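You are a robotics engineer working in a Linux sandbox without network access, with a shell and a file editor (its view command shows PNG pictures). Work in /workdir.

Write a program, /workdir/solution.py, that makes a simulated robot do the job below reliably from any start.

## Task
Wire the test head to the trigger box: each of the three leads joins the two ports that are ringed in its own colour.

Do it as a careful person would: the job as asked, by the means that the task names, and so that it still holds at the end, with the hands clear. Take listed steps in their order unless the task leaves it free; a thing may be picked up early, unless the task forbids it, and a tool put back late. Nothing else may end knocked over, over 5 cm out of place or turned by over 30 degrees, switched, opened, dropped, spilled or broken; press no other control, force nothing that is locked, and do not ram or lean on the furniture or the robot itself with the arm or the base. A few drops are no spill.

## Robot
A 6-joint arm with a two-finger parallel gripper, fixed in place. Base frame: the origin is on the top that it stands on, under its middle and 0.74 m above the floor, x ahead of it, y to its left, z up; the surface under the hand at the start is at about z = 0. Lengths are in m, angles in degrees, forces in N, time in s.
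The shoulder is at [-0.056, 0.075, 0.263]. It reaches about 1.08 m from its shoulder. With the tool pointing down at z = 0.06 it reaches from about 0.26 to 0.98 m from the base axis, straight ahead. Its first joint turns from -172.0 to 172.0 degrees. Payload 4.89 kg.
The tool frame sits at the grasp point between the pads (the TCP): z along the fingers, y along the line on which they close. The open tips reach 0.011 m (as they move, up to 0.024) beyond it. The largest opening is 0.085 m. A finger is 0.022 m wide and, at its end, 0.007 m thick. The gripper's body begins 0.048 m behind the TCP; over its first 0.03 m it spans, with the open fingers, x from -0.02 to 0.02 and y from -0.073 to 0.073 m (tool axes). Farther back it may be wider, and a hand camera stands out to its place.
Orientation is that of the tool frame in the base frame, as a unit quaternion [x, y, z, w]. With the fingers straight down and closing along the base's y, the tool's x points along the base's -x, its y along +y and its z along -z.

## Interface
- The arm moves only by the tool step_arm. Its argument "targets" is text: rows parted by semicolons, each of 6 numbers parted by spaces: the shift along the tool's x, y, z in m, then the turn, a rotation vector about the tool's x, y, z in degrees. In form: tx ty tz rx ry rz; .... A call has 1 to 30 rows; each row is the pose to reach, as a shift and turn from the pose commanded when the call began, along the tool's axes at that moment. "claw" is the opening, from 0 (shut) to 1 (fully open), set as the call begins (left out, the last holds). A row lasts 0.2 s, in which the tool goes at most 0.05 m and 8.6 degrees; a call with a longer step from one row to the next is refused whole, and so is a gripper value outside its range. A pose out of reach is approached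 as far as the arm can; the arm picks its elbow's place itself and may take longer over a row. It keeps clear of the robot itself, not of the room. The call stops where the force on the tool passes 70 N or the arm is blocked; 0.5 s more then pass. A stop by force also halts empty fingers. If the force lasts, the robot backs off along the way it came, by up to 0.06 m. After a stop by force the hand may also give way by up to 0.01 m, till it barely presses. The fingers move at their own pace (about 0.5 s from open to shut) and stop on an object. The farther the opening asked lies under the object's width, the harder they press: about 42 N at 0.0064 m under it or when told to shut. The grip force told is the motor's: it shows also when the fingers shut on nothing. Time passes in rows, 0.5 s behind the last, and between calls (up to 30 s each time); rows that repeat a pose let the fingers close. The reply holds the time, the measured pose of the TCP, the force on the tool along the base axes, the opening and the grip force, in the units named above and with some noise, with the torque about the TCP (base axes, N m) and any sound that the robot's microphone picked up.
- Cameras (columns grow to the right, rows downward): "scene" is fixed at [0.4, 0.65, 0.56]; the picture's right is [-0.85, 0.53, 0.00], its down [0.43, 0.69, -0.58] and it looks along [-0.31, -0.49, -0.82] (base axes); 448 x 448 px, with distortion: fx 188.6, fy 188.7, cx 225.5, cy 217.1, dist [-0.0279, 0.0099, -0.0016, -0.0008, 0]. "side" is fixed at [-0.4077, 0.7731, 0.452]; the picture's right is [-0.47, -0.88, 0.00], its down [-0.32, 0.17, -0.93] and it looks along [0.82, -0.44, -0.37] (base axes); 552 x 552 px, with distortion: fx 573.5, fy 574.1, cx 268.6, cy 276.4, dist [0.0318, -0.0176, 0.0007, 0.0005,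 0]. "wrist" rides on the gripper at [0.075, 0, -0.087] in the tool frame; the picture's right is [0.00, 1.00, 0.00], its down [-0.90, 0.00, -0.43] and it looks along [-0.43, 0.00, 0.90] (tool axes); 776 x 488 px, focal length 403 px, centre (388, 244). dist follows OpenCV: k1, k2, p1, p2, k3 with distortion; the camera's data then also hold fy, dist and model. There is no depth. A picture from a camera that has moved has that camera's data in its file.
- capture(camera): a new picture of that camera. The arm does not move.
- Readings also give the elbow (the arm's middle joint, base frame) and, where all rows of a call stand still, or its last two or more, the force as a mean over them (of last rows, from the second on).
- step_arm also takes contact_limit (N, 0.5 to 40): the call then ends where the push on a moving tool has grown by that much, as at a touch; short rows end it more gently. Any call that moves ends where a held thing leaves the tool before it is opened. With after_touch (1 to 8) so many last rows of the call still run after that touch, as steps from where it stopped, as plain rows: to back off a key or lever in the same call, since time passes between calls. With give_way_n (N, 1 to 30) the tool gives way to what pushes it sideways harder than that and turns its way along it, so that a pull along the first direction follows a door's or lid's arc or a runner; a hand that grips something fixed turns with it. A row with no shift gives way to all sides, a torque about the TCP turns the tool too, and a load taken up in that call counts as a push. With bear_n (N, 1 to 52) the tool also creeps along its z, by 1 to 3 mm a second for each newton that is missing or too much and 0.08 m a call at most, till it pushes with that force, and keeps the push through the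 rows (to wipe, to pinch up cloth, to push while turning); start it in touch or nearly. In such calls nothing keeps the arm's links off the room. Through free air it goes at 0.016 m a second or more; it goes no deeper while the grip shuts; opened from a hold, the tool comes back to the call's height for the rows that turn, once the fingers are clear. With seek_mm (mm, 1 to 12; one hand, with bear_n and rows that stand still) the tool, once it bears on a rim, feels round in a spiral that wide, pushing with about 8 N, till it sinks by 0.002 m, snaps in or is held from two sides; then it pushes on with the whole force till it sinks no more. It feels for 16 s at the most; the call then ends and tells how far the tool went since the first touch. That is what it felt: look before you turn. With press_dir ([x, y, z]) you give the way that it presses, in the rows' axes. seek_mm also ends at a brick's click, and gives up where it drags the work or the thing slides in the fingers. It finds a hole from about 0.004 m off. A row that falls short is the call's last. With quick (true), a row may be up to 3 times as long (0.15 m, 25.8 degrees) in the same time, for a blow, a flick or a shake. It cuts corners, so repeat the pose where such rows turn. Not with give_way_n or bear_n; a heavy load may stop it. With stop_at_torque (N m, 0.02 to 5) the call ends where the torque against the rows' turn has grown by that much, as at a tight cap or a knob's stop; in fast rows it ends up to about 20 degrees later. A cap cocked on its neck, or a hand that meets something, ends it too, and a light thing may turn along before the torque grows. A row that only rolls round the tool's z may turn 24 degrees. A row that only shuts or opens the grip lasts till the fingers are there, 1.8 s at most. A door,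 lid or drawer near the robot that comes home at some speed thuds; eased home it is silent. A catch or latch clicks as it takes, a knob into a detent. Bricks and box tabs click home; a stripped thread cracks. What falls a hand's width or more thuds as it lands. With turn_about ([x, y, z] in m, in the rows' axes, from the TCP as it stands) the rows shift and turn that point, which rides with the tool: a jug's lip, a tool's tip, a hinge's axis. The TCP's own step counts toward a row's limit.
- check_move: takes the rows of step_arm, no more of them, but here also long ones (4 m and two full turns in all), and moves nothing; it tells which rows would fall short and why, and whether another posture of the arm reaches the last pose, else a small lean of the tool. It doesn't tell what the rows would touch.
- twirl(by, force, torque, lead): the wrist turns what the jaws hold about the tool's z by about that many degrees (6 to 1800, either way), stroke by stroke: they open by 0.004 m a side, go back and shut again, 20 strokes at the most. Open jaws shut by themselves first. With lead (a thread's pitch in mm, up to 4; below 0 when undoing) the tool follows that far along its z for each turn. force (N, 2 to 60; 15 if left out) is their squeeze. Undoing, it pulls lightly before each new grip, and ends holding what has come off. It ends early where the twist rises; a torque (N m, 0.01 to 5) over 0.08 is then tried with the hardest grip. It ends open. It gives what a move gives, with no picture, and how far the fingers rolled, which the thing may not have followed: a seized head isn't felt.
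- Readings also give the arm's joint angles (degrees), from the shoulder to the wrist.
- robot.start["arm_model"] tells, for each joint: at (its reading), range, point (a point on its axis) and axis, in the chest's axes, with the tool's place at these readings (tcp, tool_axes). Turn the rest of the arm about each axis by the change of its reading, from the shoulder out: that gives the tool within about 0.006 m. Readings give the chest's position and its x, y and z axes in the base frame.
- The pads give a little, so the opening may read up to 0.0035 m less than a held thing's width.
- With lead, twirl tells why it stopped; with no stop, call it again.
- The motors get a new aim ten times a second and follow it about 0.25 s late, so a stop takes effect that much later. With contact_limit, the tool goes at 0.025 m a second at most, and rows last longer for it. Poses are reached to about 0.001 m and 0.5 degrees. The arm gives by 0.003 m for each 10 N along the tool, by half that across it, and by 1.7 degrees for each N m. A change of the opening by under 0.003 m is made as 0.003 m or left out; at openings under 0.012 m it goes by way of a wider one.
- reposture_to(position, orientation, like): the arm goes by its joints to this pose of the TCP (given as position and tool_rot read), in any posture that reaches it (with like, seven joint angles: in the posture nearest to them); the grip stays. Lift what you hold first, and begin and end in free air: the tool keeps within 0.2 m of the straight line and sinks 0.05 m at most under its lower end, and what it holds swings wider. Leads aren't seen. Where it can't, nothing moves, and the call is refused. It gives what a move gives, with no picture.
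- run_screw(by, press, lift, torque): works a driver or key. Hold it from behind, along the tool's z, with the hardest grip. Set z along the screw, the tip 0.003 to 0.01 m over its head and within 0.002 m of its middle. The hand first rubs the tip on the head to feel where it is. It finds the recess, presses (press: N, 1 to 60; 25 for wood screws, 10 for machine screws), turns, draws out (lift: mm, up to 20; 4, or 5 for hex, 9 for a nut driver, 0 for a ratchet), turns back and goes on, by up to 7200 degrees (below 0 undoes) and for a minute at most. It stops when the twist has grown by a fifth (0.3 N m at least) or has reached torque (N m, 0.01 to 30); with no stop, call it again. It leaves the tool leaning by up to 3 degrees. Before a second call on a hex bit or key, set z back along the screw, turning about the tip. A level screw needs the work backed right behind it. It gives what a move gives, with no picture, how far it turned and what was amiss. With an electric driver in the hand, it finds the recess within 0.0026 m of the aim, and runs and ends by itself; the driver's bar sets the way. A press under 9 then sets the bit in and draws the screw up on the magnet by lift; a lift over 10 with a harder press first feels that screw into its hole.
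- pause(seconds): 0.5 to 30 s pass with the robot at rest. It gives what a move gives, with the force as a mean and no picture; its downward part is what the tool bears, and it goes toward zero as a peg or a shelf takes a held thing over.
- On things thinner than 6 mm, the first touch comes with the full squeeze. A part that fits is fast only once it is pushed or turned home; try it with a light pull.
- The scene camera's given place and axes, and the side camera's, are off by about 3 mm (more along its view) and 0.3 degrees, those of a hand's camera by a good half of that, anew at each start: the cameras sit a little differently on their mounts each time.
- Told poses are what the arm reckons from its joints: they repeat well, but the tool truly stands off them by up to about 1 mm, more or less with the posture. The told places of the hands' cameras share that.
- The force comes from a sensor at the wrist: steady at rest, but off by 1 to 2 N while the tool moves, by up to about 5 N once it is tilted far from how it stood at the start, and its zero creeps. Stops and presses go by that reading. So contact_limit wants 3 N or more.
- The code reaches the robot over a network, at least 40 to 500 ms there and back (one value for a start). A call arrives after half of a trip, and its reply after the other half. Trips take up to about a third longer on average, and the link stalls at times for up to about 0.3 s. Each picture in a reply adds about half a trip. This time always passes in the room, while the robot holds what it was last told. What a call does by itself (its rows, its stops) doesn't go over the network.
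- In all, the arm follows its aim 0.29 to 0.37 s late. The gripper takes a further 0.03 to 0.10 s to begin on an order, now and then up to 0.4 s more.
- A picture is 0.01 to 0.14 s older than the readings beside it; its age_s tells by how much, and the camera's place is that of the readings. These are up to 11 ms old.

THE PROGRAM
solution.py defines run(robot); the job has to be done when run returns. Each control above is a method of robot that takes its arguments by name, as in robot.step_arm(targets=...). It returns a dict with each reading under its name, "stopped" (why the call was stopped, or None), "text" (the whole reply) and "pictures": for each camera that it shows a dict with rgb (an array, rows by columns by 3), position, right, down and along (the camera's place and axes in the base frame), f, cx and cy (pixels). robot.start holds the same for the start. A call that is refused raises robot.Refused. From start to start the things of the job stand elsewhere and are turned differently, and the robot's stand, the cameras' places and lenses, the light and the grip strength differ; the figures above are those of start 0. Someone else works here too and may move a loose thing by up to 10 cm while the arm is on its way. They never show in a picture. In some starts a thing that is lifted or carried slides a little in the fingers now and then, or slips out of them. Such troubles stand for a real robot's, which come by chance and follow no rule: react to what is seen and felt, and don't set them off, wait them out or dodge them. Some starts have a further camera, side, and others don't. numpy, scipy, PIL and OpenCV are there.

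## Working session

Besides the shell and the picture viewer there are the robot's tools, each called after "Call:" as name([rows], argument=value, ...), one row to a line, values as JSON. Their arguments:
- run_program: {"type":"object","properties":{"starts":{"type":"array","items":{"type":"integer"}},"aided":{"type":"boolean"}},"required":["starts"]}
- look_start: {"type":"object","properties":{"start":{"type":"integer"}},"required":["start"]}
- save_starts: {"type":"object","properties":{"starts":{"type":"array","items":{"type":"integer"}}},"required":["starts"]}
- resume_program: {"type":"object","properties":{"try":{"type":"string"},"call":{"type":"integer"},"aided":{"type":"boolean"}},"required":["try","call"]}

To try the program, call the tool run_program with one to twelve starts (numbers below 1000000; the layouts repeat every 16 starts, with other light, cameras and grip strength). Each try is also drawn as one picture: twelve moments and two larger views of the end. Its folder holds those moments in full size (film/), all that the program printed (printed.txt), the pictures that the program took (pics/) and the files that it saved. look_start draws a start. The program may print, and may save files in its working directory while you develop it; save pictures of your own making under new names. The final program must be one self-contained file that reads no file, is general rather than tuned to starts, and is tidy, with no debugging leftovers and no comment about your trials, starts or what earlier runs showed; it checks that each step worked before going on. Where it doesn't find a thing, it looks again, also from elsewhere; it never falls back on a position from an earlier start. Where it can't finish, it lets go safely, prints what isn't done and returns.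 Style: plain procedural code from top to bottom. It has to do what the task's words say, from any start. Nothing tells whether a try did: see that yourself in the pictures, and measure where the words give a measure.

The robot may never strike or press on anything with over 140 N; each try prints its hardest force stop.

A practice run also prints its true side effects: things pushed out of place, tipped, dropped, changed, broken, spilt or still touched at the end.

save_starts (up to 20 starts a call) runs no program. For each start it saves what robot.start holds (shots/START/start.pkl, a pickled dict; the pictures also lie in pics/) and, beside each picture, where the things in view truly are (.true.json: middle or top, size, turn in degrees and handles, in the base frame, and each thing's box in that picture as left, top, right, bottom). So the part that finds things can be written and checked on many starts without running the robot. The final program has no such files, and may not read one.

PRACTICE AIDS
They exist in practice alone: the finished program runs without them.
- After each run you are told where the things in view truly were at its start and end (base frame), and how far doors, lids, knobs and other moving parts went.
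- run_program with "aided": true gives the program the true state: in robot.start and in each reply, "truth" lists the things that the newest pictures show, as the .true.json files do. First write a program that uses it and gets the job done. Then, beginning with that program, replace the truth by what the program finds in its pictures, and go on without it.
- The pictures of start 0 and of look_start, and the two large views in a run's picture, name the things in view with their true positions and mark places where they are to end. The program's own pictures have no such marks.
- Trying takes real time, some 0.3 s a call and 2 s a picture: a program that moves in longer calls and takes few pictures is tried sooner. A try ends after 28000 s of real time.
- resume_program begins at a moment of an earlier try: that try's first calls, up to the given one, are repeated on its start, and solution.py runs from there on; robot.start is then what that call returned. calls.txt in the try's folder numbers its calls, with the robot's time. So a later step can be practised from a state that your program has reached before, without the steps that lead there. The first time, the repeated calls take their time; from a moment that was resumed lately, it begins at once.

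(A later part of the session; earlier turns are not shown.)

```bash
cd /workdir; cat src/f_take.py
```

```text
# ---------------------------------------------------------------- taking a plug

def hand_shape():
    """Points that fill the hand at its working opening, in the tool's axes."""
    heights = np.arange(0, 0.15, 0.005)
    levels = (0, 0.02, 0.05, 0.085, 0.11)
    thick = np.interp(heights, levels, (0.011, 0.014, 0.02, 0.02, 0.04))
    wide = np.interp(heights, levels, (0.023, 0.029, 0.047, 0.068, 0.068))
    return np.array([(x * t, y * w, TIP_REACH - h) for h, t, w in zip(heights, thick, wide)
                     for x in (-1, 0, 1) for y in np.linspace(-1, 1, 15)])


HAND_SHAPE = hand_shape()


def clearance(position, axes, ports):
    """How far the hand at this pose stays off the housings and the plugs that stand in them."""
    points = position + HAND_SHAPE @ axes.T
    gaps = []
    for port in ports:
        ahead, aside, above = before(port, points)
        gaps.append(np.maximum(ahead, above - CASE_ABOVE_PORT))
        if port.filled:
            gaps.append(np.maximum(ahead - BODY_LENGTH - CONE_LENGTH,
                                   np.hypot(aside, above) - BODY_WIDTH / 2))
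    return np.min(gaps)


def grasp_pose(plug, grip, tip_height):
    """The pose with the pads on both sides of the plug, their lowest corner at that height on it."""
    axes = hand_axes(plug.yaw, grip.lean)
    pads = plug.middle - grip.setback * direction(plug.yaw) + 0.002 * UP
    lift = PAD_HALF_WIDTH * np.sin(np.radians(grip.lean))
    tips = plug.middle[2] - BODY_HEIGHT / 2 + tip_height + lift
    return pads + axes[:, 2] * ((tips - pads[2]) / axes[2, 2] - TIP_REACH), axes


def plan_grip(plug, manner, ports):
    """A grip with the least lean that leaves the hand room at the plug; None if there is none."""
    grips = [SimpleNamespace(colour=plug.colour, lean=lean, **vars(manner)) for lean in (0, 10, 20, 30)]
    room = [min(clearance(*grasp_pose(plug, grip, DEEP_GRIP), ports), 0.006) for grip in grips]
    return grips[np.argmax(room)] if max(room) > -0.003 else None


def find_again(view, plug):
    """The plug as this view shows it, at or near where it was; None if it isn't there."""
    fitted = fit_plug(view, plug, (0.005, 0.005, 0.0001, 10, 0.2))
    if plug_match(view, fitted) > 0.75:
        return fitted
    near = spot_plugs(view, plug.middle, plug.yaw, (-0.04, 0.04), (-0.04, 0.04), [plug.colour])
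    return near[0] if near else fitted if plug_match(view, fitted) > 0.6 else None


def way_in(view, plug, grip, ports):
    """None if no cord lies where the fingers go. Else the shift to the nearest free spot."""
    grid = patch_of(plug.middle + 0.005 * UP, plug.yaw, (-0.055, 0.07), (-0.07, 0.07), 0.001)
    along, across, _ = np.moveaxis((grid - plug.middle) @ level_axes(plug.yaw), 2, 0)
    itself = (abs(across) < 0.0115) & (along < 0.032)
    clutter = sample(view, view.others[plug.colour], grid) > 0.4
    clutter |= (sample(view, view.cover[plug.colour], grid) > 0.4) & ~itself
    along = along + grip.setback
    if not clutter[(abs(along) < 0.015) & (abs(across) < grip.opening / 2 + 0.011)].any():
        return None
    taken = cv2.dilate(clutter.astype(np.uint8), np.ones((23, 29)))
    cost = np.hypot(1.5 * along, across) + 0.5 * np.maximum(-along, 0) + taken
    hover, axes = grasp_pose(plug, grip, HOVER)
    room = min(clearance(hover, axes, ports), 0.004)
    for cell in np.argsort(cost, axis=None)[:6000:10]:
        shift = level_axes(plug.yaw) @ [along.flat[cell], across.flat[cell], 0]
        if clearance(hover + shift, axes, ports) > room - 0.001:
            return shift
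    return np.zeros(3)


def come_down_to(arm, position, axes, opening):
    """Bring the hand to a pose along its fingers, the last part slowly."""
    def at_height(height):
        return position + axes[:, 2] * (height - position[2]) / axes[2, 2]

    return (travel(arm, at_height(TRAVEL_HEIGHT), axes, claw=opening / FULL_OPENING)
            and move(arm, at_height(position[2] + 0.025), speed=0.1)
            and feel_way_to(arm, position))


def hover_over(arm, view, plug, grip, ports):
    """Bring the open fingers just over the plug, and settle how deep they are to take it.

    If a cord is in the way they come down shut beside it, move over the plug and open,
    which pushes the cord aside.
    """
    hover, axes = grasp_pose(plug, grip, HOVER)
    shift = way_in(view, plug, grip, ports)
    grip.depth = SHALLOW_GRIP if shift is not None and grip.setback < BODY_LENGTH / 2 else DEEP_GRIP
    if shift is None:
        come_down_to(arm, hover, axes, grip.opening)
    elif come_down_to(arm, hover + shift, axes, 0.0):
        if np.linalg.norm(shift) > 0.002:
            feel_way_to(arm, hover)
        set_opening(arm, grip.opening)
    return np.linalg.norm(arm.position - hover) < 0.006


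def lower_fingers(arm, plug, grip, shift=0.0):
    """Go down beside the plug, or that far ahead of it. False if the fingers land on something."""
    position, axes = grasp_pose(plug, grip, grip.depth)
    position = position + shift * direction(plug.yaw)
    if np.linalg.norm(row_to(arm, position, axes)[:3] @ arm.aim_axes.T * [1, 1, 0]) > 0.003:
        feel_way_to(arm, np.r_[position[:2], arm.aim[2]], axes)
    feel_way_to(arm, position, axes)
    return arm.position[2] < grasp_pose(plug, grip, SHALLOW_GRIP + 0.002)[0][2]


def push_neighbour_off(arm, plug, grip, ports):
    """Go down ahead of the plug or behind it and slide along it, to part it from its neighbour."""
    grip.depth = SHALLOW_GRIP
    position, axes = grasp_pose(plug, grip, grip.depth)
    for shift in (0.025, -0.02, 0.046, -0.04):
        if clearance(position + shift * direction(plug.yaw), axes, ports) > 0.002:
            move(arm, np.r_[arm.aim[:2], grasp_pose(plug, grip, HOVER)[0][2]], speed=0.05)
            if lower_fingers(arm, plug, grip, shift):
                return feel_way_to(arm, position)
    return False


def get_beside(arm, plug, grip, ports):
    """From just over the plug, get the pads on both sides of it. Gives the plug as last seen."""
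    for first in (True, False):
        seen = find_again(look(arm), plug)
        if not seen or np.linalg.norm(seen.middle - plug.middle) > 0.015:
            return None
        if abs(wrap(seen.yaw - plug.yaw)) > 20:
            return None
        plug = seen
        if lower_fingers(arm, plug, grip):
            return plug
        if not (first and push_neighbour_off(arm, plug, grip, ports)):
            return None


def take(arm, view, plug, manner, ports):
    """Shut the fingers on a plug that the view shows. Gives the grip, or None."""
    grip = plan_grip(plug, manner, ports)
    plug = grip and hover_over(arm, view, plug, grip, ports) and get_beside(arm, plug, grip, ports)
    if not plug:
        return None
    set_opening(arm, 0.0)
    grip.offset = (plug.middle - arm.position) @ arm.axes * [1, 0, 1]
    return grip


def holds_plug(arm):
    return BODY_WIDTH - 0.004 < arm.reply['opening'] < BODY_WIDTH + 0.002


def held_plug(arm, grip):
    """The plug where it should be in the fingers."""
    nose = arm.axes @ hand_axes(0, grip.lean)[0]
    return make_plug(grip.colour, arm.position + arm.axes @ grip.offset,
                     yaw_of(nose), np.degrees(np.arcsin(nose[2])))


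def check_grip(arm, grip):
    """Look at the held plug and note any slide in the fingers. False if it must be taken anew."""
    if not holds_plug(arm):
        return False
    view, expected = look(arm), held_plug(arm, grip)
    seen = fit_plug(view, expected, (0.006, 0.001, 0.003, 0.5, 6))
    slide, tilt = np.linalg.norm(seen.middle - expected.middle), seen.pitch - expected.pitch
    if plug_match(view, seen) < 0.8 or slide > 0.008 or abs(tilt) > 15:
        return False
    if slide > 0.0025 or abs(tilt) > 6:
        grip.offset = (seen.middle - arm.position) @ arm.axes * [1, 0, 1]
        grip.lean -= tilt
    return True
```

```bash
cd /workdir; cat src/g_plug.py src/dev_log.py src/dev_resume.py
```

```text
# ---------------------------------------------------------------- plugging in

def seat_of(port):
    return port.middle - SEAT * direction(port.facing)


def pose_before(port, grip, distance):
    """The pose that holds the plug level, that far before its seat in the port."""
    axes = hand_axes(port.facing, grip.lean)
    return seat_of(port) - distance * direction(port.facing) - axes @ grip.offset, axes


def draw_off(arm, grip, port):
    """Get the held plug off the bench, and away from the ports and the plugs that stand in them."""
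    middle = held_plug(arm, grip).middle
    back = max(0.065 - before(port, middle)[0], 0) * direction(port.facing)
    return feel_way_to(arm, arm.aim - back + max(0.018 - middle[2], 0) * UP)


def carry(arm, grip, port, ports):
    """Lift the plug and bring it before its port, over any plugs and cords that stand between."""
    aside = before(port, held_plug(arm, grip).middle)[1]
    lanes = [before(port, other.middle)[1] for other in ports if other.filled]
    crossing = any(min(aside, 0) - 0.025 < lane < max(aside, 0) + 0.025 for lane in lanes)
    goal, axes = pose_before(port, grip, STANDOFF)
    over = goal + 0.03 * UP * crossing
    return (draw_off(arm, grip, port)
            and move(arm, np.r_[arm.aim[:2], over[2]], speed=0.08)
            and move(arm, over, axes, speed=0.1)
            and (not crossing or feel_way_to(arm, goal)))


def press(arm, port, **options):
    """Press toward the port. True if a snap was heard."""
    way = [float(value) for value in direction(port.facing) @ arm.aim_axes]
    send(arm, [np.zeros(6)] * (2 if options else 12), bear_n=PRESS_FORCE, press_dir=way, **options)
    return 'snap' in arm.reply.get('heard', '')


def gap_at(view, port):
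    """How far the plug in a port stands short of its seat; None if the port has no plug."""
    hide_ring(view, port)
    guess = make_plug(port.colour, seat_of(port) - 0.002 * direction(port.facing), port.facing)
    seen = fit_plug(view, guess, (0.008, 0.001, 0.0002, 2, 0.5))
    gap = before(port, seen.middle)[0] - SEAT
    return gap if plug_match(view, seen) > 0.7 and gap < LOOSE_GAP else None


def insert(arm, grip, port):
    """Feel the held plug into its port and press. 'home', 'loose', or None if it isn't in."""
    seat, axes = pose_before(port, grip, 0)
    if clearance(seat, axes, [port]) < -0.002:
        return None
    if not feel_way_to(arm, *pose_before(port, grip, NOSE_LENGTH + 0.004)):
        return None
    if press(arm, port, seek_mm=5) and (seat - arm.position) @ direction(port.facing) < 0.004:
        return 'home'
    return None if gap_at(look(arm), port) is None else 'loose'


def lay_down(arm, grip, port, ports, others):
    """Put what the fingers hold on a free spot of the bench near the port."""
    if arm.reply['opening'] > CORD_RADIUS:
        spots = patch_of(on_bench(port.middle), port.facing, (-0.15, -0.075), (-0.06, 0.061), 0.01)
        spots = spots.reshape(-1, 3)
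        room = [np.full(len(spots), 0.05)]
        room += [np.linalg.norm(spots - other.middle, axis=1) - 0.015 for other in others]
        room += [abs(before(other, spots)[1]) for other in ports if other.filled]
        spot = spots[np.argmax(np.min(room, axis=0) - 0.1 * np.linalg.norm(spots - port.middle, axis=1))]
        draw_off(arm, grip, port)
        axes = hand_axes(port.facing, grip.lean)
        goal = spot - axes @ grip.offset
        height = max(arm.aim[2], goal[2] + 0.025)
        move(arm, np.r_[arm.aim[:2], height], speed=0.05)
        move(arm, np.r_[goal[:2], height], axes, speed=0.08)
        feel_way_to(arm, goal + 0.001 * UP)


def plug_in(arm, plug, port, ports, others):
    """One try at bringing a loose plug home in its port. It ends with the fingers open.

    A plug that the fingers couldn't get at before is only towed, by its cord, to a free spot.
    """
    view = look_at(arm, plug.middle, plug.yaw, height=0.21, slant=10, opening=WORK_OPENING)
    plug = find_again(view, plug)
    if not plug:
        return
    towing = port.stuck
    grip = take(arm, view, plug, BY_CORD if towing else BY_BODY, ports)
    port.stuck = not towing and not (grip and holds_plug(arm))
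    if grip and not port.stuck:
        state = (not towing and carry(arm, grip, port, ports) and check_grip(arm, grip)
                 and insert(arm, grip, port))
        port.filled = bool(state)
        if not state:
            lay_down(arm, grip, port, ports, others)
    else:
        state = None
    set_opening(arm, WORK_OPENING)
    if state == 'loose':
        check_unit(arm, ports, port.side)


def push_from_behind(arm, port, gap):
    """Take a plug that stands loose in its port by the cone, and press on its shoulders."""
    plug = make_plug(port.colour, seat_of(port) - gap * direction(port.facing), port.facing)
    grip = SimpleNamespace(lean=0, **vars(BY_CONE))
    if come_down_to(arm, *grasp_pose(plug, grip, DEEP_GRIP), grip.opening):
        set_opening(arm, 0.0)
        press(arm, port)
        move(arm, arm.aim - 0.001 * direction(port.facing))
        set_opening(arm, WORK_OPENING)


def check_unit(arm, ports, side):
    """Look down on one unit, push home the plugs that stand loose, and note which are home."""
    row = [port for port in ports if port.side == side]
    middle = np.mean([seat_of(port) for port in row], axis=0)
    for pushes_left in (2, 1, 0):
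        view = look_at(arm, middle, row[0].facing, height=0.17, slant=15)
        gaps = [gap_at(view, port) for port in row]
        loose = [(port, gap) for port, gap in zip(row, gaps) if gap is not None and gap > SEAT_TOLERANCE]
        for port, gap in zip(row, gaps):
            port.filled = gap is not None and gap <= SEAT_TOLERANCE
        if not loose or not pushes_left:
            return
        for port, gap in loose:
            push_from_behind(arm, port, gap)


def wire_up(arm, ports):
    """Plug in until a look at the ports shows all six plugs home, or no try is left."""
    just_checked = False
    while True:
        plugs = survey(arm, ports)
        pairs = pair_up(plugs, ports)
        as_expected = len(plugs) == sum(not port.filled for port in ports)
        if pairs and (as_expected or just_checked):
            plug, port = choose(pairs)
            port.tries += 1
            plug_in(arm, plug, port, ports, [other for other in plugs if other is not plug])
            just_checked = False
        elif just_checked:
            return
        else:
            check_unit(arm, ports, 0)
            check_unit(arm, ports, 1)
            just_checked = True


def run(robot):
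    arm = start_arm(robot)
    ports = find_ports(arm)
    if ports:
        wire_up(arm, ports)
    rise(arm, 0.2)
    if not ports:
        print('Not done: the six ports were not found, and no lead is plugged in.')
    for port in ports or []:
        if not port.filled:
            print(f'Not done: the {port.colour} lead is not home in the {UNITS[port.side]}.')


# ======================= development logging (not part of the final program)
import time as _time
np.set_printoptions(precision=1, suppress=True, linewidth=200)
_S = SimpleNamespace(truth=[], n=0, t=0, t0=_time.time(), pic=0)
_run = run

def _true(p):
    c = [t for t in _S.truth if t['name'] == p.colour + ' plug']
    if not c: return ''
    t = min(c, key=lambda t: np.linalg.norm(t['centre'] - p.middle))
    ty = t['yaw'] + 90
    tm = np.array(t['centre']) + direction(ty) * (0.001 if p.colour == 'red' else -0.0005)
    return f" | err {(p.middle - tm) @ level_axes(ty) * 1000} yaw {wrap(p.yaw - ty):.1f} tilt {t.get('tilt')}"

def _show(x):
    if isinstance(x, SimpleNamespace) and hasattr(x, 'pitch'):
        return f'<{x.colour} {x.middle * 1000} {x.yaw:.0f}{_true(x)}>'
    if isinstance(x, SimpleNamespace) and hasattr(x, 'side'): return f'[{x.colour}{x.side}]'
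    if isinstance(x, SimpleNamespace) and hasattr(x, 'offset'):
        return f'grip(lean {x.lean} offset {x.offset * 1000} depth {x.depth})'
    if isinstance(x, (list, tuple)): return ' '.join(_show(y) for y in x)
    if isinstance(x, np.ndarray): return str(x * 1000)
    return str(x)

def _log(*a): print(f'#{_S.n} t={_S.t:.0f} r={_time.time() - _S.t0:.0f}', *a)

def _wrap(name, after=None):
    f = globals()[name]
    def g(*a, **k):
        r = f(*a, **k)
        _log(name, after(r, *a) if after else _show(r))
        return r
    globals()[name] = g

for _n in ('choose', 'find_again', 'way_in', 'take', 'push_neighbour_off', 'carry', 'lay_down', 'check_grip', 'push_from_behind'): _wrap(_n)
_wrap('survey', lambda r, *a: ' '.join(f'{p.colour[0]}{p.middle[:2] * 1000}{p.yaw:.0f},{p.match:.2f}' for p in r))
_wrap('find_ports', lambda r, arm: f'{arm.camera_error * 1000} ' + ' '.join(f'{p.middle * 1000}' for p in r or []))
_wrap('insert', lambda r, arm, grip, port: f"{r} off {(arm.position - pose_before(port, grip, 0)[0]) @ level_axes(port.facing) * 1000} F {arm.reply['wrist_force']}")
_wrap('gap_at', lambda r, view, port: f'{port.colour}{port.side} {None if r is None else round(r * 1000, 1)}')
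_fit = fit_plug
def fit_plug(view, plug, doubts):
    seen = _fit(view, plug, doubts)
    if doubts[0] == 0.006:
        _log('in hand', (seen.middle - plug.middle) @ level_axes(plug.yaw) * 1000, f'pitch {seen.pitch - plug.pitch:.1f} match {plug_match(view, seen):.2f} pic {_S.pic}', 'open', _S.open, 'expected', _true(plug))
    return seen

def run(robot):
    class Spy:
        start = robot.start
        Refused = robot.Refused
        def __getattr__(self, name):
            def call(**k):
                r = getattr(robot, name)(**k)
                _S.n += 1
                _S.t = r.get('t', _S.t)
                if 'opening' in r: _S.open = (r['opening'], r['finger_force'])
                if name == 'capture': _S.pic += 1; _S.truth = r.get('truth') or []
                if name != 'capture' and (r.get('stopped') or r.get('heard') or 'short' in r['text'] or 'bear_n' in k):
                    skip = ('t:', 'tool_rot', 'joint', 'elbow', 'chest', 'moment')
                    _log('   ', name, ' | '.join(l for l in r['text'].split('\n') if not l.startswith(skip)).split('; the commanded')[0].replace('the force on the tool changed by as much as was asked', 'touch')[:330])
                return r
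            return call
    _run(Spy())
    _log('end')


def _resume(robot, error, places, filled, body):
    global _run
    def inner(spy):
        spy.start = dict(robot.start, pictures=robot.capture(camera='wrist')['pictures'])
        if 'position' not in spy.start: spy.start.update(robot.pause(seconds=0.5), pictures=spy.start['pictures'])
        arm = start_arm(spy)
        arm.camera_error = np.array(error) / 1000
        P = np.array(places).reshape(6, 3) / 1000
        facing = round(row_facing(P, -45) / 90) * 90
        ports = [SimpleNamespace(colour=c, middle=p, facing=facing, side=i // 3, filled=bool(f), tries=0, stuck=False)
                 for i, (c, p, f) in enumerate(zip('green red yellow green yellow red'.split(), P, filled))]
        body(arm, ports)
    _run = inner
    _logged_run(robot)

_logged_run = run
```

```bash
cd /workdir; cut -c1-300 runs/013_start47/printed.txt
```

```text
#30 t=39 r=289 find_ports [1.5 1.7 0.2] [448.  694.9  51. ] [448.3 614.8  50.4] [448.2 534.9  50.8] [448.8 424.9  50.2] [448.9 369.7  50. ] [449.  314.6  50.1]
#34 t=44 r=298 survey g[394.6 655. ]346,0.98 g[316.9 355. ]349,0.98 r[317.3 709.7]9,0.98 r[377.3 302.8]7,0.98 y[364.1 563.2]9,0.97 y[394.8 342.3]7,0.96
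#34 t=44 r=298 choose <green [394.6 655.    7.5] 346 | err [-0.8 -0.4 -0.5] yaw 1.2 tilt 90> [green0]
#37 t=48 r=305 find_again <green [394.4 654.7   7.5] 346 | err [-0.9 -0.7 -0.5] yaw 0.9 tilt 90>
#37 t=48 r=305 way_in None
#42 t=55 r=314 find_again <green [394.7 654.6   7.5] 346 | err [-0.6 -0.7 -0.5] yaw 0.5 tilt 90>
#44 t=59 r=320 take grip(lean 0 offset [-5. -0. 18.] depth 0.0015)
#47 t=65 r=336 carry True
#48 t=65 r=338 in hand [-0.3 -1.   0.1] pitch -1.8 match 0.98 pic 17 open (0.016, 42.0) expected  | err [-0.2  0.7 -0.3] yaw 0.1 tilt 90
#48 t=65 r=338 check_grip True
#50 t=72 r=360     step_arm position: [0.4298, 0.6957, 0.0693] | wrist_force: [-4.4, 0.2, 0.4] | mean force: [-10.26, 0.07, 0.25] | opening: 0.016 | finger_force: 42.0 | the tool went since the first touch: [0.0101, 0.0004, 0.0013] | heard: snap | stopped in row 2: it sank and bears again, or is hel
#50 t=72 r=360 insert home off [1.6 0.9 0.3] F [-4.4, 0.2, 0.4]
#55 t=79 r=374 survey r[377.  303.2]7,0.98 r[317.  710.3]10,0.92 y[363.9 563.6]9,0.96 y[394.8 342.6]7,0.96 g[315.5 350.7]341,0.98
#55 t=79 r=374 choose <green [315.5 350.7   7.5] 341 | err [ 0.4 -1.4 -0.5] yaw -0.9 tilt 88> [green1]
#58 t=83 r=381 find_again <green [315.  351.7   7.5] 343 | err [-0.4 -0.6 -0.5] yaw 0.7 tilt 88>
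#58 t=83 r=381 way_in [0.3 1.  0. ]
#64 t=91 r=394 find_again <green [315.7 351.6   7.5] 343 | err [ 0.3 -0.5 -0.5] yaw 0.6 tilt 88>
#66 t=95 r=399 take grip(lean 0 offset [-4.6  0.  23.4] depth 0.006)
#69 t=101 r=414 carry True
#70 t=101 r=419 in hand [ 0.  -1.  -0.6] pitch -0.6 match 0.97 pic 21 open (0.016, 41.7) expected  | err [0.8 0.  0.1] yaw 0.2 tilt 89
#70 t=101 r=419 check_grip True
#72 t=109 r=440     step_arm position: [0.4264, 0.4253, 0.075] | wrist_force: [-3.0, -0.7, -0.2] | mean force: [-9.64, 0.61, 1.48] | opening: 0.016 | finger_force: 41.9 | the tool went since the first touch: [0.0058, 0.0, 0.0012] | stopped in row 2: it sank and bears again, or is held from two sides
#73 t=109 r=442 gap_at green1 3.8
#73 t=109 r=442 insert loose off [-3.   0.5  1.4] F [-3.0, -0.7, -0.2]
#78 t=114 r=455 gap_at green1 5.4
#78 t=114 r=455 gap_at yellow1 None
#78 t=114 r=455 gap_at red1 None
#84 t=126 r=470     step_arm position: [0.4023, 0.4248, 0.0674] | wrist_force: [-31.6, 0.7, 3.9] | mean force: [-26.75, 0.34, 3.09] | opening: 0.0096 | finger_force: 41.4
#86 t=130 r=477 push_from_behind None
#91 t=135 r=484 gap_at green1 5.2
#91 t=135 r=484 gap_at yellow1 None
#91 t=135 r=484 gap_at red1 None
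#97 t=146 r=500     step_arm position: [0.4019, 0.4249, 0.067] | wrist_force: [-28.7, -0.3, 3.8] | mean force: [-26.35, -1.09, 3.74] | opening: 0.0091 | finger_force: 42.3
#99 t=150 r=506 push_from_behind None
#104 t=155 r=515 gap_at green1 5.0
#104 t=155 r=516 gap_at yellow1 None
#104 t=155 r=516 gap_at red1 None
#119 t=172 r=543 survey r[377.5 302.9]7,0.98 r[317.4 709.7]9,0.89 y[364.2 563.5]9,0.96 y[394.8 342.3]8,0.96
#122 t=176 r=548 gap_at green0 0.4
#122 t=176 r=548 gap_at red0 None
#122 t=176 r=548 gap_at yellow0 None
#125 t=179 r=554 gap_at green1 5.0
#125 t=179 r=554 gap_at yellow1 None
#125 t=179 r=554 gap_at red1 None
#131 t=191 r=568     step_arm position: [0.4025, 0.4247, 0.0672] | wrist_force: [-28.0, 0.0, 3.4] | mean force: [-26.02, -0.83, 3.49] | opening: 0.0096 | finger_force: 41.8
#133 t=195 r=574 push_from_behind None
#138 t=200 r=588 gap_at green1 4.2
#138 t=200 r=588 gap_at yellow1 None
#138 t=200 r=588 gap_at red1 None
#144 t=211 r=603     step_arm position: [0.4023, 0.4247, 0.0677] | wrist_force: [-31.1, -2.1, 5.0] | mean force: [-26.62, -0.72, 3.95] | opening: 0.0091 | finger_force: 42.7
#146 t=215 r=611 push_from_behind None
#151 t=220 r=622 gap_at green1 4.1
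#151 t=220 r=622 gap_at yellow1 None
#151 t=220 r=622 gap_at red1 None
#166 t=238 r=718 survey r[377.3 303.1]7,0.98 r[317.1 709.4]9,0.89 y[364.  563.4]9,0.96 y[394.7 342.3]8,0.96
#166 t=238 r=718 choose <yellow [394.7 342.3   7.5] 8 | err [-0.1 -1.6 -0.5] yaw -1.4 tilt 90> [yellow1]
#169 t=242 r=745 find_again <yellow [393.8 342.5   7.5] 9 | err [-1.  -1.3 -0.5] yaw -0.0 tilt 90>
#169 t=242 r=745 way_in None
#174 t=248 r=772 find_again <yellow [394.2 342.9   7.5] 9 | err [-0.4 -0.9 -0.5] yaw 0.3 tilt 90>
#176 t=252 r=790 take grip(lean 0 offset [-5.9  0.  18.4] depth 0.0015)
#179 t=257 r=810 carry True
#180 t=257 r=831 in hand [ 1.5 -1.  -2.3] pitch 3.2 match 0.91 pic 42 open (0.016, 42.0) expected  | err [-0.1 -0.   0.1] yaw 0.0 tilt 92
#180 t=257 r=831 check_grip True
#182 t=265 r=855     step_arm position: [0.4271, 0.3702, 0.0706] | wrist_force: [-3.6, -0.6, -0.1] | mean force: [-10.93, 0.32, 0.85] | opening: 0.016 | finger_force: 41.9 | the tool went since the first touch: [0.0089, 0.0001, 0.0009] | stopped in row 2: it sank and bears again, or is held from two
#183 t=265 r=875 gap_at yellow1 2.1
#183 t=265 r=875 insert loose off [-0.7  0.5 -0.6] F [-3.6, -0.6, -0.1]
#188 t=271 r=914 gap_at green1 3.9
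#188 t=271 r=914 gap_at yellow1 2.2
#188 t=271 r=914 gap_at red1 None
#194 t=283 r=950     step_arm position: [0.4066, 0.4251, 0.0685] | wrist_force: [-29.6, 0.6, 5.6] | mean force: [-24.99, 0.24, 4.65] | opening: 0.0096 | finger_force: 41.8 | heard: snap
#196 t=286 r=960 push_from_behind None
#204 t=300 r=999     step_arm position: [0.4071, 0.37, 0.0673] | wrist_force: [-29.7, 1.4, 3.0] | mean force: [-25.46, 1.25, 2.83] | opening: 0.0096 | finger_force: 41.7 | heard: snap
#206 t=304 r=1008 push_from_behind None
#211 t=309 r=1034 gap_at green1 0.8
#211 t=309 r=1034 gap_at yellow1 -0.1
#211 t=309 r=1034 gap_at red1 None
#214 t=313 r=1055 survey r[377.4 301.5]6,0.98 r[317.3 710. ]10,0.94 y[363.4 565.2]1,0.97
#214 t=313 r=1055 choose <red [377.4 301.5   7.5] 6 | err [ 0.2 -1.7 -0.5] yaw -0.6 tilt 90> [red1]
#217 t=317 r=1075 find_again <red [377.  301.9   7.5] 8 | err [-0.2 -1.2 -0.5] yaw 0.6 tilt 90>
#217 t=317 r=1075 way_in None
#222 t=324 r=1104 find_again <red [376.9 302.1   7.5] 8 | err [-0.2 -1.  -0.5] yaw 0.8 tilt 90>
#224 t=328 r=1114 take grip(lean 0 offset [-5.3 -0.  18.7] depth 0.0015)
#227 t=333 r=1133 carry True
#228 t=333 r=1148 in hand [ 1.3 -1.3 -0.9] pitch 0.1 match 0.97 pic 49 open (0.016, 41.1) expected  | err [0.3 0.6 0.3] yaw -0.5 tilt 90
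#228 t=333 r=1148 check_grip True
#230 t=340 r=1169     step_arm position: [0.429, 0.315, 0.0697] | wrist_force: [-3.3, -0.4, -0.9] | mean force: [-10.5, 0.14, 1.23] | opening: 0.016 | finger_force: 41.9 | the tool went since the first touch: [0.0091, -0.0001, 0.0011] | heard: snap | stopped in row 2: it sank and bears again, or is 
#230 t=340 r=1169 insert home off [0.2 0.4 0.9] F [-3.3, -0.4, -0.9]
#235 t=347 r=1200 survey r[317.5 710. ]10,0.95 y[363.8 565.3]0,0.97
#235 t=347 r=1200 choose <yellow [363.8 565.3   7.5] 0 | err [-0.7  0.3 -0.5] yaw 0.5 tilt 90> [yellow0]
#238 t=350 r=1222 find_again <yellow [363.8 564.6   7.5] 0 | err [-0.7 -0.4 -0.5] yaw 0.5 tilt 90>
#238 t=350 r=1222 way_in None
#243 t=357 r=1249 find_again <yellow [364.3 564.7   7.5] 0 | err [-0.2 -0.3 -0.5] yaw 0.3 tilt 90>
#245 t=361 r=1262 take grip(lean 0 offset [-4.4 -0.  19.2] depth 0.0015)
#248 t=367 r=1283 carry True
#249 t=367 r=1296 in hand [ 0.9 -0.9 -1.1] pitch 0.4 match 0.93 pic 53 open (0.016, 41.8) expected  | err [-0.  -0.2  0.5] yaw 0.1 tilt 90
#249 t=367 r=1296 check_grip True
#251 t=374 r=1325     step_arm position: [0.4303, 0.5353, 0.0707] | wrist_force: [-4.3, -0.9, -0.1] | mean force: [-10.79, -0.09, 0.53] | opening: 0.016 | finger_force: 41.4 | the tool went since the first touch: [0.011, -0.0002, 0.0012] | heard: snap | stopped in row 2: it sank and bears again, or 
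#251 t=374 r=1325 insert home off [1.4 0.5 0.6] F [-4.3, -0.9, -0.1]
#256 t=380 r=1355 survey r[316.9 709.5]9,0.89
#256 t=380 r=1355 choose <red [316.9 709.5   7.5] 9 | err [-1.1 -0.5 -0.5] yaw 0.7 tilt 90> [red0]
#259 t=384 r=1378 find_again <red [317.8 709.4   7.5] 9 | err [-0.2 -0.7 -0.5] yaw 0.7 tilt 90>
#259 t=384 r=1379 way_in [-1.4  8.9  0. ]
#266 t=394 r=1429 find_again <red [318.5 709.7   7.5] 9 | err [ 0.5 -0.5 -0.5] yaw 0.6 tilt 90>
#268 t=398 r=1443 take grip(lean 0 offset [-5.5  0.  22.9] depth 0.006)
#272 t=406 r=1478 carry True
#273 t=406 r=1494 in hand [ 1.4 -0.7 -1.5] pitch 2.5 match 0.98 pic 57 open (0.016, 41.9) expected  | err [ 0.5  0.5 -0.7] yaw 0.2 tilt 90
#273 t=406 r=1494 check_grip True
#275 t=414 r=1520     step_arm position: [0.4297, 0.6155, 0.0748] | wrist_force: [-4.0, -0.9, 0.6] | mean force: [-10.12, 0.21, 0.61] | opening: 0.016 | finger_force: 42.2 | the tool went since the first touch: [0.0084, 0.0001, 0.0019] | heard: snap | stopped in row 2: it sank and bears again, or is
#275 t=414 r=1520 insert home off [1.7 0.7 1.5] F [-4.0, -0.9, 0.6]
#276 t=416 r=1527 survey 
#280 t=420 r=1549 gap_at green0 0.4
#280 t=420 r=1549 gap_at red0 0.3
#280 t=420 r=1549 gap_at yellow0 -0.2
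#283 t=424 r=1569 gap_at green1 0.8
#283 t=424 r=1569 gap_at yellow1 -0.3
#283 t=424 r=1569 gap_at red1 0.4
#283 t=424 r=1569 survey 
#284 t=426 r=1574 end
```

```bash
cd /workdir; cut -c1-260 runs/013_start44/printed.txt | head -120
```

```text
#9 t=15 r=86     step_arm position: [0.8944, -0.3857, 0.1358] | wrist_force: [0.0, 0.1, -0.2] | opening: 0.0853 | finger_force: 0.0 | out of reach, approached as far as the arm can: row 9 (row 9: joint 3 at its end (1 is at the shoulder); short by 0.004 m and 
#28 t=40 r=293 find_ports [-1.4 -1.3  1. ] [ 893.9 -447.6   50.4] [ 813.5 -447.9   49.9] [ 733.8 -447.4   50.3] [ 623.6 -447.5   49.8] [ 568.6 -447.4   50.2] [ 513.7 -447.5   50. ]
#32 t=45 r=303 survey g[ 769.5 -351.8]250,0.95 g[ 468.9 -243.6]249,0.93 r[ 497.3 -352.6]274,0.99 r[ 906.2 -315. ]276,0.98 y[ 546.  -402.6]304,0.97 y[ 725.3 -270.7]306,0.96
#32 t=45 r=303 choose <red [ 906.2 -315.     7.5] 276 | err [-2.1 -0.8 -0.5] yaw 1.1 tilt 90> [red0]
#35 t=50 r=310 find_again <red [ 905.8 -315.2    7.5] 275 | err [-1.9 -1.2 -0.5] yaw 0.4 tilt 90>
#35 t=50 r=310 way_in None
#40 t=59 r=322 find_again <red [ 905.7 -315.2    7.5] 275 | err [-1.9 -1.2 -0.5] yaw 0.4 tilt 90>
#42 t=63 r=328 take grip(lean 0 offset [-4.3  0.  18.1] depth 0.0015)
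#45 t=70 r=344 carry True
#46 t=70 r=346 in hand [ 0.6 -1.  -0.1] pitch -3.0 match 0.97 pic 16 open (0.0159, 26.8) expected  | err [-1.3 -0.  -0.3] yaw -0.7 tilt 90
#46 t=70 r=346 check_grip True
#48 t=78 r=372     step_arm position: [0.8148, -0.4294, 0.0688] | wrist_force: [0.3, 2.9, -0.3] | mean force: [-0.35, 9.81, 1.64] | opening: 0.0159 | finger_force: 27.5 | the tool went since the first touch: [0.0002, -0.0083, 0.0009] | heard: snap | stopped in
#48 t=78 r=372 insert home off [0.5 1.3 0.8] F [0.3, 2.9, -0.3]
#53 t=85 r=386 survey g[ 767.  -361.9]252,0.95 g[ 469.2 -243.4]249,0.93 y[ 725.5 -270.4]306,0.96 y[ 546.3 -402.4]304,0.95 r[ 497.7 -352.2]274,0.99
#53 t=85 r=386 choose <green [ 767.  -361.9    7.5] 252 | err [-1.5 -0.7 -0.5] yaw 0.4 tilt 90> [green0]
#56 t=90 r=393 find_again <green [ 766.4 -361.9    7.5] 252 | err [-1.4 -1.2 -0.5] yaw 0.1 tilt 90>
#56 t=90 r=393 way_in None
#61 t=97 r=404 find_again <green [ 766.5 -361.7    7.5] 252 | err [-1.5 -1.2 -0.5] yaw -0.0 tilt 90>
#63 t=102 r=410 take grip(lean 0 offset [-5.   0.  18.8] depth 0.0015)
#67 t=111 r=438 carry True
#68 t=111 r=440 in hand [ 2.1 -1.3 -1. ] pitch -1.1 match 0.96 pic 20 open (0.0159, 26.3) expected  | err [-1.5 -0.6 -1.2] yaw -0.2 tilt 90
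#68 t=111 r=440 check_grip True
#70 t=127 r=472     step_arm position: [0.891, -0.4107, 0.0703] | wrist_force: [-0.6, 0.2, -0.6] | mean force: [-0.54, 0.17, -0.43] | opening: 0.0159 | finger_force: 27.0 | out of reach, approached as far as the arm can: row 2 (row 2: joint 3 at its end (1 is 
#71 t=127 r=477 gap_at green0 None
#71 t=127 r=477 insert None off [-14.7  -3.    0.1] F [-0.6, 0.2, -0.6]
#75 t=136 r=499 lay_down None
#80 t=144 r=512 survey g[ 894.6 -368.4]276,0.95 g[ 469.5 -225.4]214,0.93 y[ 725.2 -270.6]306,0.96 y[ 546.  -402.8]304,0.96 r[ 497.3 -355.7]265,0.98
#80 t=144 r=512 choose <green [ 894.6 -368.4    7.5] 276 | err [-2.2 -1.1 -0.5] yaw 0.7 tilt 90> [green0]
#81 t=144 r=513     check_move would fall short: row 1 (row 1: joint 3 at its end (1 is at the shoulder); short by 0.018 m and 1.0 degrees; no clear posture reaches the last pose from here; it does with the tool turned by [3.0, -30.0, 0.0] degrees about the ba
#83 t=149 r=517     step_arm position: [0.8891, -0.4003, 0.1369] | wrist_force: [-0.2, 0.4, -0.3] | opening: 0.0293 | finger_force: 0.2 | out of reach, approached as far as the arm can: row 4 (row 4: joint 3 at its end (1 is at the shoulder); short by 0.016 m 
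#84 t=149 r=519 find_again <green [ 894.3 -368.7    7.5] 275 | err [-2.  -1.5 -0.5] yaw 0.1 tilt 90>
#84 t=149 r=519 way_in None
#89 t=156 r=530 find_again <green [ 894.1 -368.8    7.5] 275 | err [-1.9 -1.7 -0.5] yaw -0.0 tilt 90>
#91 t=160 r=535 take grip(lean 0 offset [-5.2 -0.  19.3] depth 0.0015)
#94 t=166 r=550 carry True
#95 t=166 r=552 in hand [ 1.4 -1.1 -0.9] pitch -2.5 match 0.97 pic 25 open (0.0159, 27.7) expected  | err [-1.7 -0.5  0.4] yaw 0.7 tilt 90
#95 t=166 r=552 check_grip True
#96 t=169 r=558     step_arm position: [0.8921, -0.4062, 0.0705] | wrist_force: [-0.6, 0.6, -0.6] | opening: 0.0159 | finger_force: 27.0 | out of reach, approached as far as the arm can: row 5 (row 5: joint 3 at its end (1 is at the shoulder); short by 0.006 m
#96 t=169 r=558 insert None off [-21.4  -1.9   0.8] F [-0.6, 0.6, -0.6]
#100 t=177 r=578 lay_down None
#105 t=184 r=599 survey g[ 893.6 -369. ]275,0.95 g[ 470.4 -224.9]213,0.94 y[ 725.3 -270.6]306,0.96 y[ 546.1 -402.6]304,0.96 r[ 497.5 -355.5]265,0.99
#105 t=184 r=599 choose <green [ 470.4 -224.9    7.5] 213 | err [ 0.4 -1.3 -0.5] yaw -1.7 tilt 90> [green1]
#108 t=189 r=608 find_again <green [ 471.6 -224.6    7.5] 215 | err [-0.8 -0.7 -0.5] yaw -0.3 tilt 90>
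#108 t=189 r=608 way_in None
#113 t=196 r=624 find_again <green [ 471.2 -224.6    7.5] 214 | err [-0.5 -1.  -0.5] yaw -0.5 tilt 90>
#115 t=201 r=629 take grip(lean 0 offset [-4.7 -0.  18.2] depth 0.0015)
#118 t=208 r=653 carry True
#119 t=208 r=666 in hand [ 0.1 -1.5 -1.4] pitch -0.1 match 0.98 pic 29 open (0.0159, 27.2) expected  | err [-0.2 -0.  -0.1] yaw 0.2 tilt 94
#119 t=208 r=666 check_grip True
#121 t=216 r=697     step_arm position: [0.6247, -0.4307, 0.0691] | wrist_force: [0.2, 3.0, -0.3] | mean force: [-0.23, 10.38, 0.55] | opening: 0.0159 | finger_force: 26.5 | the tool went since the first touch: [0.0001, -0.0109, 0.0019] | heard: snap | stopped
#121 t=216 r=697 insert home off [2.7 1.1 1. ] F [0.2, 3.0, -0.3]
#126 t=223 r=737 survey g[ 893.2 -369.5]277,0.96 y[ 725.3 -270.5]306,0.96 y[ 546.  -402.6]304,0.95 r[ 497.1 -355.9]268,0.99
#126 t=223 r=737 choose <yellow [ 725.3 -270.5    7.5] 306 | err [-3.1 -0.7 -0.5] yaw 0.4 tilt 90> [yellow0]
#129 t=227 r=763 find_again <yellow [ 725.7 -270.9    7.5] 307 | err [-2.5 -0.7 -0.5] yaw 0.5 tilt 90>
#129 t=227 r=763 way_in None
#134 t=234 r=804 find_again <yellow [ 725.9 -271.3    7.5] 307 | err [-2.1 -0.7 -0.5] yaw 0.5 tilt 90>
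#136 t=238 r=814 take grip(lean 0 offset [-4.9  0.  18.2] depth 0.0015)
#139 t=245 r=848 carry True
#140 t=245 r=864 in hand [ 0.4 -1.  -0.2] pitch -2.9 match 0.95 pic 33 open (0.0159, 26.8) expected  | err [-1.4 -0.7 -0.7] yaw 0.2 tilt 90
#140 t=245 r=864 check_grip True
#142 t=253 r=886     step_arm position: [0.7348, -0.4287, 0.0689] | wrist_force: [-0.2, 1.4, -0.8] | mean force: [-0.43, 9.42, 0.48] | opening: 0.0159 | finger_force: 27.3 | the tool went since the first touch: [0.0005, -0.0108, 0.0007] | heard: snap | stopped
#142 t=253 r=886 insert home off [1.  1.  0.4] F [-0.2, 1.4, -0.8]
#147 t=259 r=933 survey g[ 893.4 -369.4]278,0.95 y[ 545.5 -405.7]284,0.96 r[ 496.7 -356.2]270,0.98
#147 t=259 r=933 choose <yellow [ 545.5 -405.7    7.5] 284 | err [-1.2 -1.1 -0.5] yaw -2.2 tilt 90> [yellow1]
#150 t=264 r=960 find_again <yellow [ 545.5 -405.     7.5] 286 | err [-1.8 -0.9 -0.5] yaw -0.3 tilt 90>
#150 t=264 r=960 way_in None
#155 t=271 r=992 find_again <yellow [ 545.8 -405.4    7.5] 286 | err [-1.3 -0.7 -0.5] yaw -0.3 tilt 90>
#158 t=277 r=1004 take grip(lean 10 offset [-5.2 -0.  21.6] depth 0.0015)
#161 t=283 r=1024 carry True
#162 t=283 r=1045 in hand [ 2.  -1.3 -1.5] pitch 1.5 match 0.89 pic 37 open (0.0159, 27.1) expected  | err [-1.4 -0.3 -0.4] yaw -0.8 tilt 90
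#162 t=283 r=1045 check_grip True
#164 t=291 r=1072     step_arm position: [0.5698, -0.4216, 0.0728] | wrist_force: [0.2, 2.7, -1.3] | mean force: [0.23, 10.55, 1.08] | opening: 0.0159 | finger_force: 26.5 | the tool went since the first touch: [0.0005, -0.0072, 0.0012] | stopped in row 2: it 
#165 t=291 r=1085 gap_at yellow1 3.3
#165 t=291 r=1085 insert loose off [-0.7  1.2  0.5] F [0.2, 2.7, -1.3]
#170 t=297 r=1120 gap_at green1 0.1
#170 t=297 r=1120 gap_at yellow1 4.7
#170 t=297 r=1120 gap_at red1 None
#176 t=309 r=1150     step_arm position: [0.5688, -0.4013, 0.067] | wrist_force: [-0.7, 31.5, 2.1] | mean force: [-1.21, 26.49, 2.12] | opening: 0.0093 | finger_force: 27.0
#178 t=313 r=1164 push_from_behind None
#183 t=319 r=1201 gap_at green1 0.2
#183 t=319 r=1201 gap_at yellow1 4.2
#183 t=319 r=1201 gap_at red1 None
#189 t=331 r=1224     step_arm position: [0.5692, -0.4021, 0.0676] | wrist_force: [-2.9, 29.4, 4.7] | mean force: [-2.54, 26.32, 3.83] | opening: 0.0093 | finger_force: 26.6
#191 t=335 r=1237 push_from_behind None
#196 t=340 r=1273 gap_at green1 0.2
#196 t=340 r=1273 gap_at yellow1 4.1
#196 t=340 r=1273 gap_at red1 None
#211 t=359 r=1389 survey g[ 893.4 -369.5]278,0.95 r[ 496.6 -356.4]270,0.98
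#214 t=363 r=1414 gap_at green0 None
#214 t=363 r=1414 gap_at red0 0.5
#214 t=363 r=1414 gap_at yellow0 0.3
#217 t=366 r=1431 gap_at green1 -0.1
#217 t=366 r=1431 gap_at yellow1 3.8
#217 t=366 r=1431 gap_at red1 None
#223 t=378 r=1462     step_arm position: [0.5689, -0.4021, 0.0663] | wrist_force: [-1.0, 32.1, 4.4] | mean force: [-1.23, 26.81, 3.36] | opening: 0.0093 | finger_force: 26.9
#225 t=382 r=1473 push_from_behind None
#230 t=388 r=1496 gap_at green1 0.1
#230 t=388 r=1497 gap_at yellow1 3.8
#230 t=388 r=1497 gap_at red1 None
#236 t=400 r=1525     step_arm position: [0.5687, -0.4022, 0.067] | wrist_force: [-3.1, 30.3, 2.9] | mean force: [-2.55, 26.41, 3.1] | opening: 0.0093 | finger_force: 26.7
#238 t=404 r=1533 push_from_behind None
#243 t=410 r=1556 gap_at green1 0.5
#243 t=410 r=1556 gap_at yellow1 3.9
#243 t=410 r=1556 gap_at red1 None
#258 t=428 r=1661 survey g[ 893.1 -369.6]278,0.95 r[ 496.4 -356.3]270,0.98
#258 t=428 r=1661 choose <red [ 496.4 -356.3    7.5] 270 | err [-1.7 -1.6 -0.5] yaw -0.8 tilt 90> [red1]
#261 t=433 r=1691 find_again <red [ 496.5 -356.1    7.5] 271 | err [-2.  -1.5 -0.5] yaw 0.1 tilt 90>
#261 t=433 r=1691 way_in None
#266 t=440 r=1719 find_again <red [ 496.8 -356.5    7.5] 271 | err [-1.6 -1.1 -0.5] yaw 0.2 tilt 90>
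#268 t=444 r=1725 take grip(lean 0 offset [-5.1 -0.  18. ] depth 0.0015)
#271 t=450 r=1739 carry True
#272 t=450 r=1750 in hand [ 0.5 -1.   0.1] pitch -2.4 match 0.98 pic 58 open (0.0159, 27.0) expected  | err [-1.8 -0.5  0.2] yaw -0.2 tilt 90
#272 t=450 r=1750 check_grip True
#274 t=459 r=1772     step_arm position: [0.5146, -0.4293, 0.0686] | wrist_force: [0.0, 2.3, -0.8] | mean force: [0.29, 9.94, 0.96] | opening: 0.0159 | finger_force: 26.8 | the tool went since the first touch: [-0.0001, -0.0091, 0.0007] | heard: snap | stopped
#274 t=459 r=1772 insert home off [1.7 0.9 0.6] F [0.0, 2.3, -0.8]
#291 t=481 r=1869 survey g[ 893.3 -369.6]278,0.95
#294 t=484 r=1895 gap_at green0 None
#294 t=484 r=1895 gap_at red0 0.6
#294 t=484 r=1895 gap_at yellow0 0.3
#297 t=488 r=1922 gap_at green1 0.3
```

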